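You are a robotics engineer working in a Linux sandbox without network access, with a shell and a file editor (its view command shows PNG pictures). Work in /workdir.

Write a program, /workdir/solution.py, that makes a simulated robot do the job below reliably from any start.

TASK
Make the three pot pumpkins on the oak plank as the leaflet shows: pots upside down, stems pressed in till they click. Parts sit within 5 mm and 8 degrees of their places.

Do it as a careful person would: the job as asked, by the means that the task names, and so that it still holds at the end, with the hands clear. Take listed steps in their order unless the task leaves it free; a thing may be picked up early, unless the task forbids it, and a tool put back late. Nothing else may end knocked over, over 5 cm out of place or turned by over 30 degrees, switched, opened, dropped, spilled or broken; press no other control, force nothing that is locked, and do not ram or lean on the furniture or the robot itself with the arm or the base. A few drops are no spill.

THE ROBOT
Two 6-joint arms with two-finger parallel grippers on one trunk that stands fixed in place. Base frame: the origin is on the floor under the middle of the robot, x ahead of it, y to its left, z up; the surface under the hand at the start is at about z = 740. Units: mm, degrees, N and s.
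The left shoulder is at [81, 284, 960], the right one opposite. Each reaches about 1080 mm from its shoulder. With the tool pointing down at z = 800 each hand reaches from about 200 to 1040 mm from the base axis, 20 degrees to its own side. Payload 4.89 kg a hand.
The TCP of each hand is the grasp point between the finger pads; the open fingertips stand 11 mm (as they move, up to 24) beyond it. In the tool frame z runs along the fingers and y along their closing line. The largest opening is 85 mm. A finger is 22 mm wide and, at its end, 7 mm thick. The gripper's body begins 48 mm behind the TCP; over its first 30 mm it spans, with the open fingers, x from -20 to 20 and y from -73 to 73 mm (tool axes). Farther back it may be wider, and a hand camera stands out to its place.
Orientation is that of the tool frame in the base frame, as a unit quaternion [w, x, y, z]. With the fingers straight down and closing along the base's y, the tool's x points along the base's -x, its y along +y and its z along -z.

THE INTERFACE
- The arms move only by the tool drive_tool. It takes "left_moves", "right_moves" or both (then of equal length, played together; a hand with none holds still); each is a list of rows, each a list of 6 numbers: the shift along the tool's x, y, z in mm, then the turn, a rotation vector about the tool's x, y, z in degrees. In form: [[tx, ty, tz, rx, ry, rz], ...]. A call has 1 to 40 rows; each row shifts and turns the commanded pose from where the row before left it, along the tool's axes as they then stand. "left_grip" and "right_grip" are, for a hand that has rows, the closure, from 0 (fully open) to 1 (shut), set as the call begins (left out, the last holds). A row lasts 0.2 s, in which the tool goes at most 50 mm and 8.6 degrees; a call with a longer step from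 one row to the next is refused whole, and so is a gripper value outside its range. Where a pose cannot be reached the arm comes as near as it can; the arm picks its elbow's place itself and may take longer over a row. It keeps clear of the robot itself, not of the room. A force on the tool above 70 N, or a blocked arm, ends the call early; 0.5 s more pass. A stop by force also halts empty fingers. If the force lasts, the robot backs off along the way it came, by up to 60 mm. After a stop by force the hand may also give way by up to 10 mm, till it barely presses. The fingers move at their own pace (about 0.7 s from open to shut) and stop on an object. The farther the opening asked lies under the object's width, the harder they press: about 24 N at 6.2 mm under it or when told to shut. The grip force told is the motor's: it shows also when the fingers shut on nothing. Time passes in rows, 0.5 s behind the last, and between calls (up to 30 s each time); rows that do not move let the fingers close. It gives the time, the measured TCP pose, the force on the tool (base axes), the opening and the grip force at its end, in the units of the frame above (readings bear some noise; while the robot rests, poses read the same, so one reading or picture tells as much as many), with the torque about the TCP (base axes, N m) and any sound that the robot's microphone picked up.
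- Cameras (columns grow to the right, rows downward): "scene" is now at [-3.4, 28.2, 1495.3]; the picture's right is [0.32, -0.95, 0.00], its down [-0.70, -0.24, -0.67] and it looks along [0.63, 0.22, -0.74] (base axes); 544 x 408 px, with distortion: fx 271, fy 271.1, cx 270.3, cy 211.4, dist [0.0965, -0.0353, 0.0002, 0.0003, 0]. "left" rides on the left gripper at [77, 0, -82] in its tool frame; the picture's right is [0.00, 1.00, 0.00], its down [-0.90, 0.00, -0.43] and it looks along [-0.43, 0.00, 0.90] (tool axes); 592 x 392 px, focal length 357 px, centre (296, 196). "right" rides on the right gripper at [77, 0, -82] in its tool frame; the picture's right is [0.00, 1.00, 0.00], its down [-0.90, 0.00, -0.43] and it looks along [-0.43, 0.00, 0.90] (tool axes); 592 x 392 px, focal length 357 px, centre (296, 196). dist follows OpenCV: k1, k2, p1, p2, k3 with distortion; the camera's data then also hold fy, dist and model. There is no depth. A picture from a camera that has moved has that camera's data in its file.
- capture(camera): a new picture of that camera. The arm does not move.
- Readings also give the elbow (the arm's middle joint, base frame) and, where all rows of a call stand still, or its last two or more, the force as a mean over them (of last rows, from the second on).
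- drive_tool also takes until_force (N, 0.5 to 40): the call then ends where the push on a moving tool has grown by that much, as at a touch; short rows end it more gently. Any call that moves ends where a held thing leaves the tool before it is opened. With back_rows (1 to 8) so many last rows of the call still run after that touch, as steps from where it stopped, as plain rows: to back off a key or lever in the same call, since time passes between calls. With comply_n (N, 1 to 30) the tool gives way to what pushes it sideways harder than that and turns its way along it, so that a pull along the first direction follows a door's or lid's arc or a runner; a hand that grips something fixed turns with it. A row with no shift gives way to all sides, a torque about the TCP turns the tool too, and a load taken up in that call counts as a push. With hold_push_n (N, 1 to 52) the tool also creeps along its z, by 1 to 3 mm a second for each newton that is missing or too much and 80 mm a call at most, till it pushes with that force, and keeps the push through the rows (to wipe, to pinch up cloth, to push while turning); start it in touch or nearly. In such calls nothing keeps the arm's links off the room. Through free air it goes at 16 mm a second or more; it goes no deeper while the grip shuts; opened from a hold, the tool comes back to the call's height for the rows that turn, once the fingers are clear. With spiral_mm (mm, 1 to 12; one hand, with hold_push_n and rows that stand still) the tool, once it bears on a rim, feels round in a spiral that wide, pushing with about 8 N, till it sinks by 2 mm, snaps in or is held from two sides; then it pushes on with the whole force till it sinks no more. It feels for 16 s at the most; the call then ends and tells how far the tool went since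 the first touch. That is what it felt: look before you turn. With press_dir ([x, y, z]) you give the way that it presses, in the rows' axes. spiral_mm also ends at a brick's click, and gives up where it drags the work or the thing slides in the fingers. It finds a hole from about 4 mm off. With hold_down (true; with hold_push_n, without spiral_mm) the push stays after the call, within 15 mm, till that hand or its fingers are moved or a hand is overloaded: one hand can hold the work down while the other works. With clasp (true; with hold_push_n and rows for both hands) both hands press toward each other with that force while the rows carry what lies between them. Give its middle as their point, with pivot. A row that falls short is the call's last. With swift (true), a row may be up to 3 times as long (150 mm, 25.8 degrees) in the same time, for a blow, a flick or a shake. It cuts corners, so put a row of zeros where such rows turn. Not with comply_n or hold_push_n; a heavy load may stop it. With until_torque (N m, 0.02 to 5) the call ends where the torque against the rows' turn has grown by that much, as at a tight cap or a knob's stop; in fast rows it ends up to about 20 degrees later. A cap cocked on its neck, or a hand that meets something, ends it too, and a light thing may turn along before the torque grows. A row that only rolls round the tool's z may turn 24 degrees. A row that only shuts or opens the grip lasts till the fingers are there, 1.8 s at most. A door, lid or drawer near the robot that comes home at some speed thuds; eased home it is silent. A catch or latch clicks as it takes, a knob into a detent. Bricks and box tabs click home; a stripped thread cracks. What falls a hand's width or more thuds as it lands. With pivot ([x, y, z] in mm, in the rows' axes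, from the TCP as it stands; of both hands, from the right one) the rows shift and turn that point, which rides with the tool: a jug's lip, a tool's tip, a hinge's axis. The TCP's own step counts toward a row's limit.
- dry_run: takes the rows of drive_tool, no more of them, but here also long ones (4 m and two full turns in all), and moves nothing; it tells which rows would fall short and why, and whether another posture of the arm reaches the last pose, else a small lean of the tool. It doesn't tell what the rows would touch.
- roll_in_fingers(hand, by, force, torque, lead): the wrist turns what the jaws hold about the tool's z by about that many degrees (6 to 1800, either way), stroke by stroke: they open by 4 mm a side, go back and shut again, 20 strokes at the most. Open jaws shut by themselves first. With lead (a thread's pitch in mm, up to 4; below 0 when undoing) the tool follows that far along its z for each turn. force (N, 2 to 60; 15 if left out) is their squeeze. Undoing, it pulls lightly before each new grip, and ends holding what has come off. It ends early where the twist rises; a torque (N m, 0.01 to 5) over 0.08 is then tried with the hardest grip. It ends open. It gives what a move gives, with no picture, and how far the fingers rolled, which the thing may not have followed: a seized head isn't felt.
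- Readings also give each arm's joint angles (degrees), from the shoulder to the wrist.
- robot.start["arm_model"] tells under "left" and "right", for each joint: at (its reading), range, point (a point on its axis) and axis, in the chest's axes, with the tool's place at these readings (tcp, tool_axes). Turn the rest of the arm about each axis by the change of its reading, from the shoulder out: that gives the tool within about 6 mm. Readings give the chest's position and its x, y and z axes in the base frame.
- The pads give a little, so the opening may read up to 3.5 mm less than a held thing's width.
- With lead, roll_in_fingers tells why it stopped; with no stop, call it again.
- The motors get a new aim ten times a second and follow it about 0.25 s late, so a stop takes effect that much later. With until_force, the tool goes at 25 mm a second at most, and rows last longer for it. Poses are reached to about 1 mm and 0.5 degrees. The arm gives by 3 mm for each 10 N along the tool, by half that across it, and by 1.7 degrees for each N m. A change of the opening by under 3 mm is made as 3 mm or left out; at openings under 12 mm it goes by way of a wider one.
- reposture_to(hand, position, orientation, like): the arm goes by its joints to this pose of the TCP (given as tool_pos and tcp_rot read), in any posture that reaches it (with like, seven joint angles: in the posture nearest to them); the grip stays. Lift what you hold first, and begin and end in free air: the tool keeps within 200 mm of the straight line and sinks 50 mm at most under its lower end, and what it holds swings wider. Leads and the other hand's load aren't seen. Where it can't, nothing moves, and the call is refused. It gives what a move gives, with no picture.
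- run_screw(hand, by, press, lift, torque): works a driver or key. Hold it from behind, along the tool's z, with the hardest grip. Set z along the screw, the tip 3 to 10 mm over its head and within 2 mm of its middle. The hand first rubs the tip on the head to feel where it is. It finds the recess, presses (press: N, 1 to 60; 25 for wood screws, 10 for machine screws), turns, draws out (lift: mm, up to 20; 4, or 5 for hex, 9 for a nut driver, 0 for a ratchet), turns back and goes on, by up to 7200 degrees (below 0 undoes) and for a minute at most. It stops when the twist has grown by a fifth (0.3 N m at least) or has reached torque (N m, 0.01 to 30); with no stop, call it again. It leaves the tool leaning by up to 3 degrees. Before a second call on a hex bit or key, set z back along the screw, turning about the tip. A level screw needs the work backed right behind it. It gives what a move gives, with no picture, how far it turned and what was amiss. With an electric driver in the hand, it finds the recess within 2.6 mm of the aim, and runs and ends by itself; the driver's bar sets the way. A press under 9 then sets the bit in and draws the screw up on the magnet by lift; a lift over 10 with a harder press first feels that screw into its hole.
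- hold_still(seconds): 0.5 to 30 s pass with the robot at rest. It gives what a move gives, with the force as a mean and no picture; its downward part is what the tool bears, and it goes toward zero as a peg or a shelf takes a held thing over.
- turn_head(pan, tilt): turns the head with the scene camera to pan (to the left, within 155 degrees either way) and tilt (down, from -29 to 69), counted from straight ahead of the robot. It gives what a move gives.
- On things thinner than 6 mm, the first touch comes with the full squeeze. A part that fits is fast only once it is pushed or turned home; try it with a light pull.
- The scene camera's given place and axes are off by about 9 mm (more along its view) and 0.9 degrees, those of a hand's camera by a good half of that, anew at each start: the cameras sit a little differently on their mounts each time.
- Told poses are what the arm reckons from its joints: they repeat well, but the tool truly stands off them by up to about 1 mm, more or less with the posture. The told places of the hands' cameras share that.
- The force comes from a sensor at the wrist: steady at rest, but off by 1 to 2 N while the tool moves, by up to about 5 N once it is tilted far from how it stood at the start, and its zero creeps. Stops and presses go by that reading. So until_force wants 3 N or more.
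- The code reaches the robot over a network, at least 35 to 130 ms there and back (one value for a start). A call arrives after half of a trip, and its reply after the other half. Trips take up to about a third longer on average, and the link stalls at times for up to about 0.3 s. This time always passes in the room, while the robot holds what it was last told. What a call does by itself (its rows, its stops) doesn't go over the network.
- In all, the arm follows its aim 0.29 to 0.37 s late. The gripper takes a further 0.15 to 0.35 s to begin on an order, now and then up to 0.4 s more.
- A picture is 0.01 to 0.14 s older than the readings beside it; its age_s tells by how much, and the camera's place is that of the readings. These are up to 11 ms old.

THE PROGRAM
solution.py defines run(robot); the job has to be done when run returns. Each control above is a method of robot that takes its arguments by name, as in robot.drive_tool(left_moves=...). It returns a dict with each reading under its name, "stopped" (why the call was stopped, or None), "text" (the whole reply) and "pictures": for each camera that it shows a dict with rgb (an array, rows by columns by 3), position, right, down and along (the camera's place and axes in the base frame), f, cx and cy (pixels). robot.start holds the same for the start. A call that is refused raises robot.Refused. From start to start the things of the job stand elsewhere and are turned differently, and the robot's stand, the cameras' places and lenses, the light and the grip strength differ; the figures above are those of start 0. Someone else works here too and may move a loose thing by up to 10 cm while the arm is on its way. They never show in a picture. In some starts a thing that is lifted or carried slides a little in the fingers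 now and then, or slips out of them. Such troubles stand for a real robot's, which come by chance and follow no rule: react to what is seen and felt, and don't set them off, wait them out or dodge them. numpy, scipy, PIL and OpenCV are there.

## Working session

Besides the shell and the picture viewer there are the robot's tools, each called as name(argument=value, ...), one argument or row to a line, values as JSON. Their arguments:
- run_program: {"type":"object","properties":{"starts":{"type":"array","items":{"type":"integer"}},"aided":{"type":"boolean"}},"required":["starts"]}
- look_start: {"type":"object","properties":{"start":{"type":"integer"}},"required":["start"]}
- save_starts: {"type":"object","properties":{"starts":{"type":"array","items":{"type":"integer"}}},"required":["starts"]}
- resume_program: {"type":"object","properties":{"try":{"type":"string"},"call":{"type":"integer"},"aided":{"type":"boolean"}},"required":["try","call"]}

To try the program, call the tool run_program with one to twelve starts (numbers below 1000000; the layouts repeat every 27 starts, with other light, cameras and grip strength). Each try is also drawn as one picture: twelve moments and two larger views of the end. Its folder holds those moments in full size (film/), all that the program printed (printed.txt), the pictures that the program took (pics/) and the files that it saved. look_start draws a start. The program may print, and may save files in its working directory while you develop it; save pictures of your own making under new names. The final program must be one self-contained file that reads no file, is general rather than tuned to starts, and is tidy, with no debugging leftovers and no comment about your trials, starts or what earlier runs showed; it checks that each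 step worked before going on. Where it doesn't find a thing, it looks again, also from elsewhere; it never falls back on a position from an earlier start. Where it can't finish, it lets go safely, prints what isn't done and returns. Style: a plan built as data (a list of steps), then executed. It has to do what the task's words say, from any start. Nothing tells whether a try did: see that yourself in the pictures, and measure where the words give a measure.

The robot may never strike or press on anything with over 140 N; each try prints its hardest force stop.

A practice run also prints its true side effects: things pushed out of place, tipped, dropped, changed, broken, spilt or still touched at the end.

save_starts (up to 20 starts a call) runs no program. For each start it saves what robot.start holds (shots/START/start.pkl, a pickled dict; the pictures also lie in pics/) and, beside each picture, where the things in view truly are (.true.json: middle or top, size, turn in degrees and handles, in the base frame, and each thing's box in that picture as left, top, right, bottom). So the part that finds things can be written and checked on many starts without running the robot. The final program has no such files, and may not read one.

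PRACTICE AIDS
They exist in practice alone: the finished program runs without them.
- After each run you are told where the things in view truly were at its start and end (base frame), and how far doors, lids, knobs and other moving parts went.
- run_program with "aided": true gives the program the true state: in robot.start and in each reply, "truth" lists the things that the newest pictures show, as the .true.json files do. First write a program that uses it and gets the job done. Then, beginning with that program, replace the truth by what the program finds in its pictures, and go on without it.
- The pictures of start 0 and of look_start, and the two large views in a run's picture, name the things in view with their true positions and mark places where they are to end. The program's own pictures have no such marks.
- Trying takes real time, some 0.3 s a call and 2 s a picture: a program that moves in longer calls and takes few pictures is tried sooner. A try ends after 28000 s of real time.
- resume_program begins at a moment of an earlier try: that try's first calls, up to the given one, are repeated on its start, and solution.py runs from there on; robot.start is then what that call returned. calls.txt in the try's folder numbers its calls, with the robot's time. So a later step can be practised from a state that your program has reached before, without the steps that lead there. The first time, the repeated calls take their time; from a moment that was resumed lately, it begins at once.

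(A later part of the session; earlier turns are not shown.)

View /tmp/m_176.png

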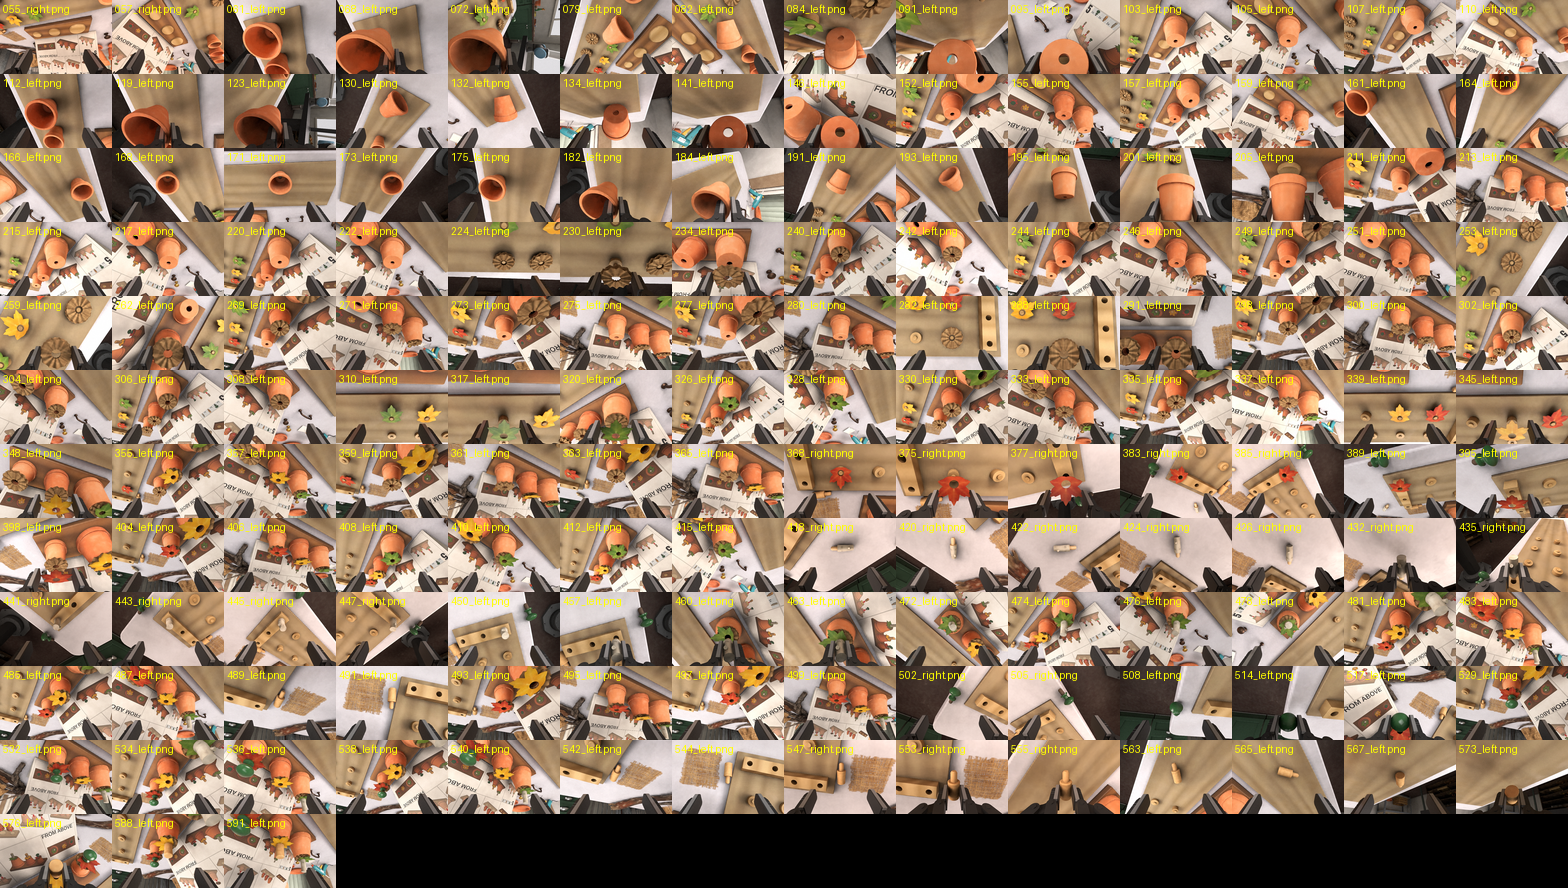

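View /tmp/m_177.png

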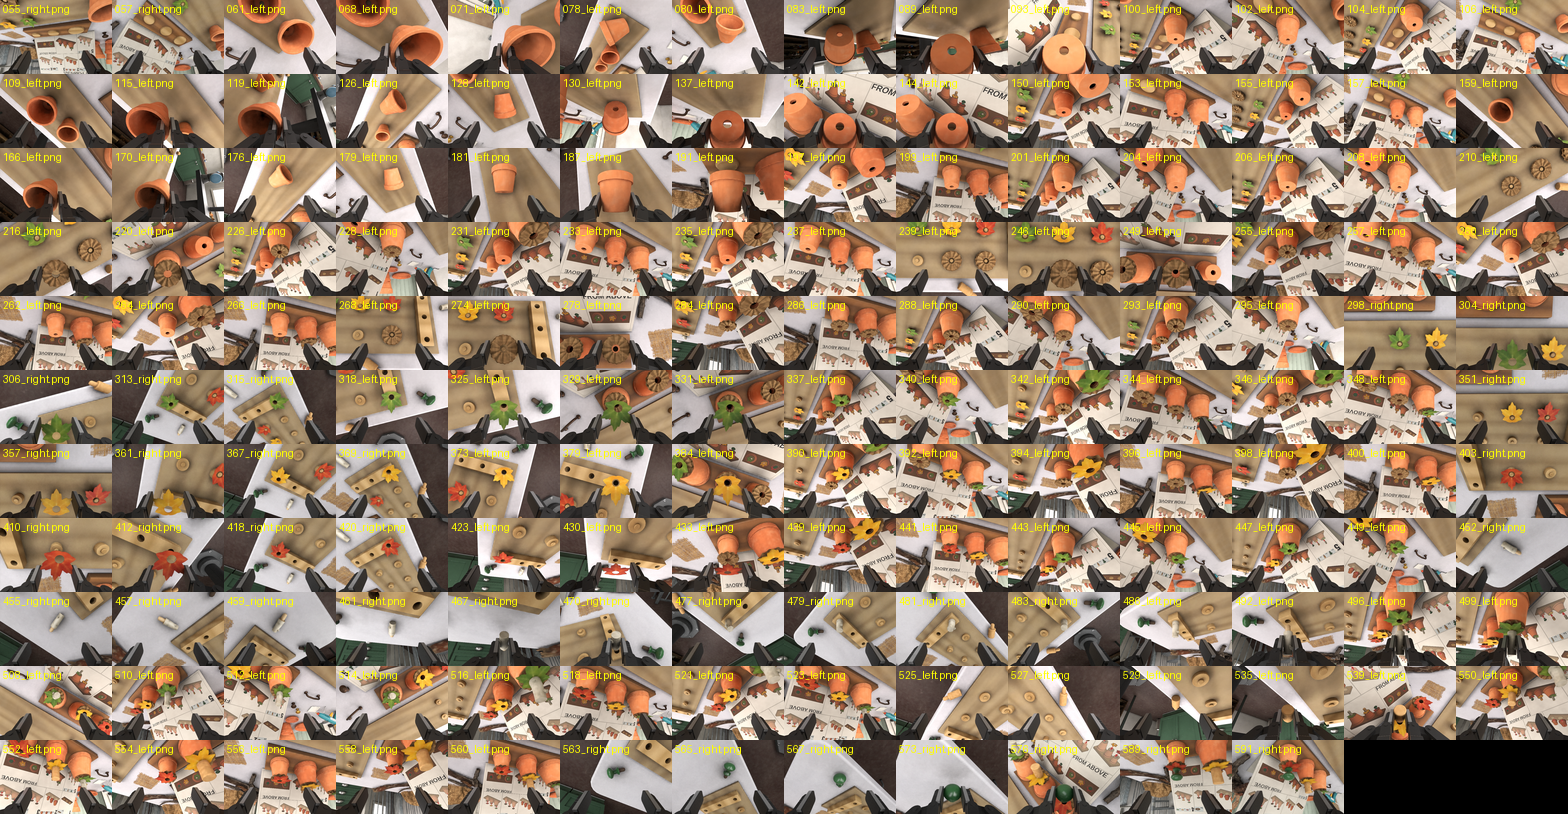

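View /tmp/m_183.png

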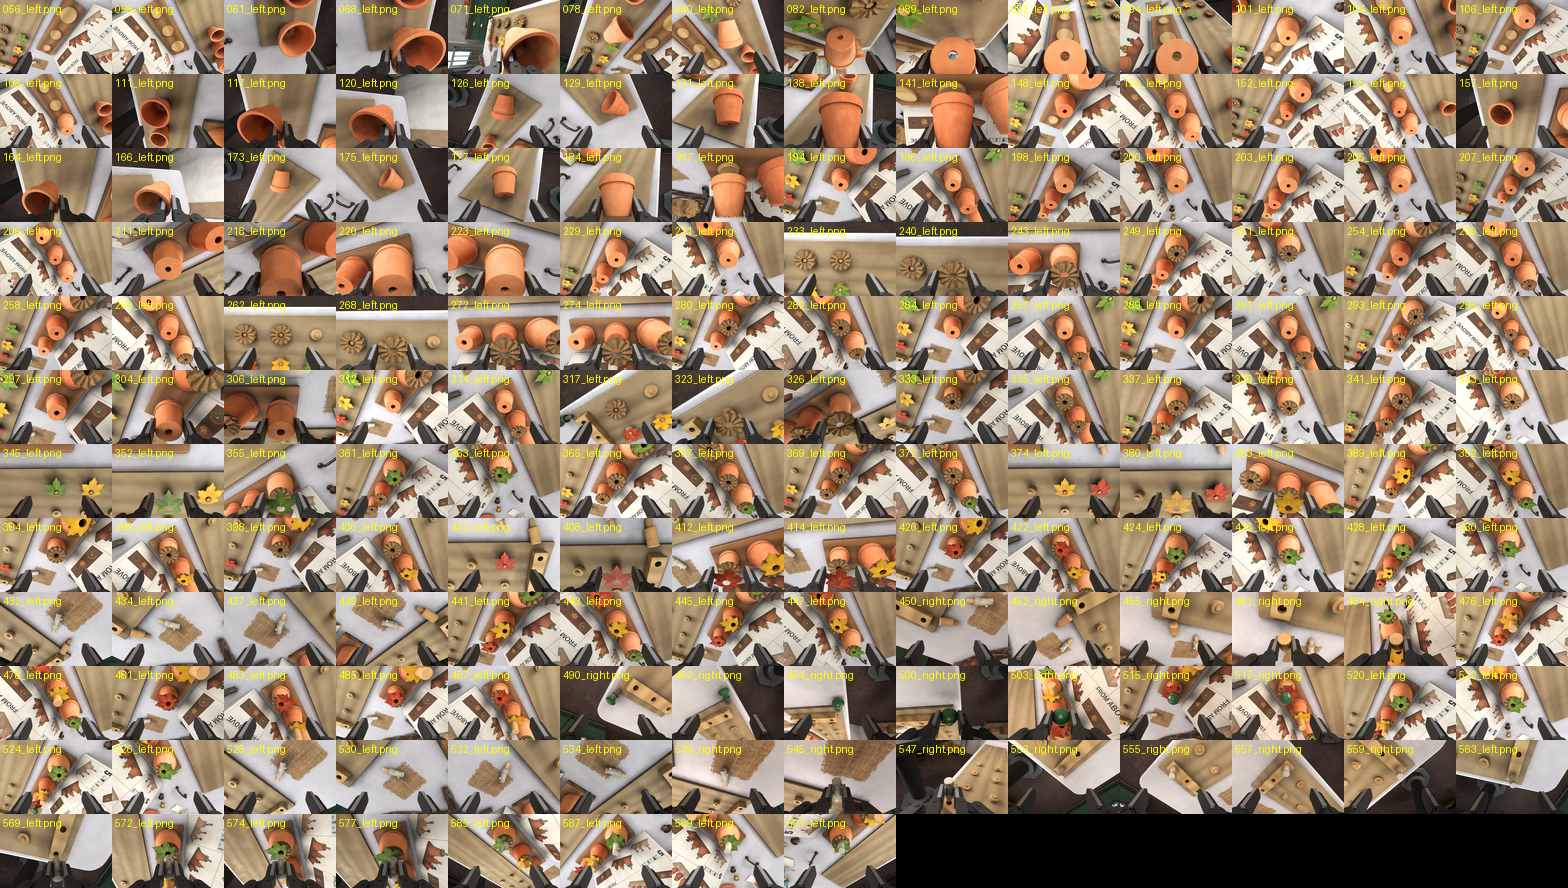

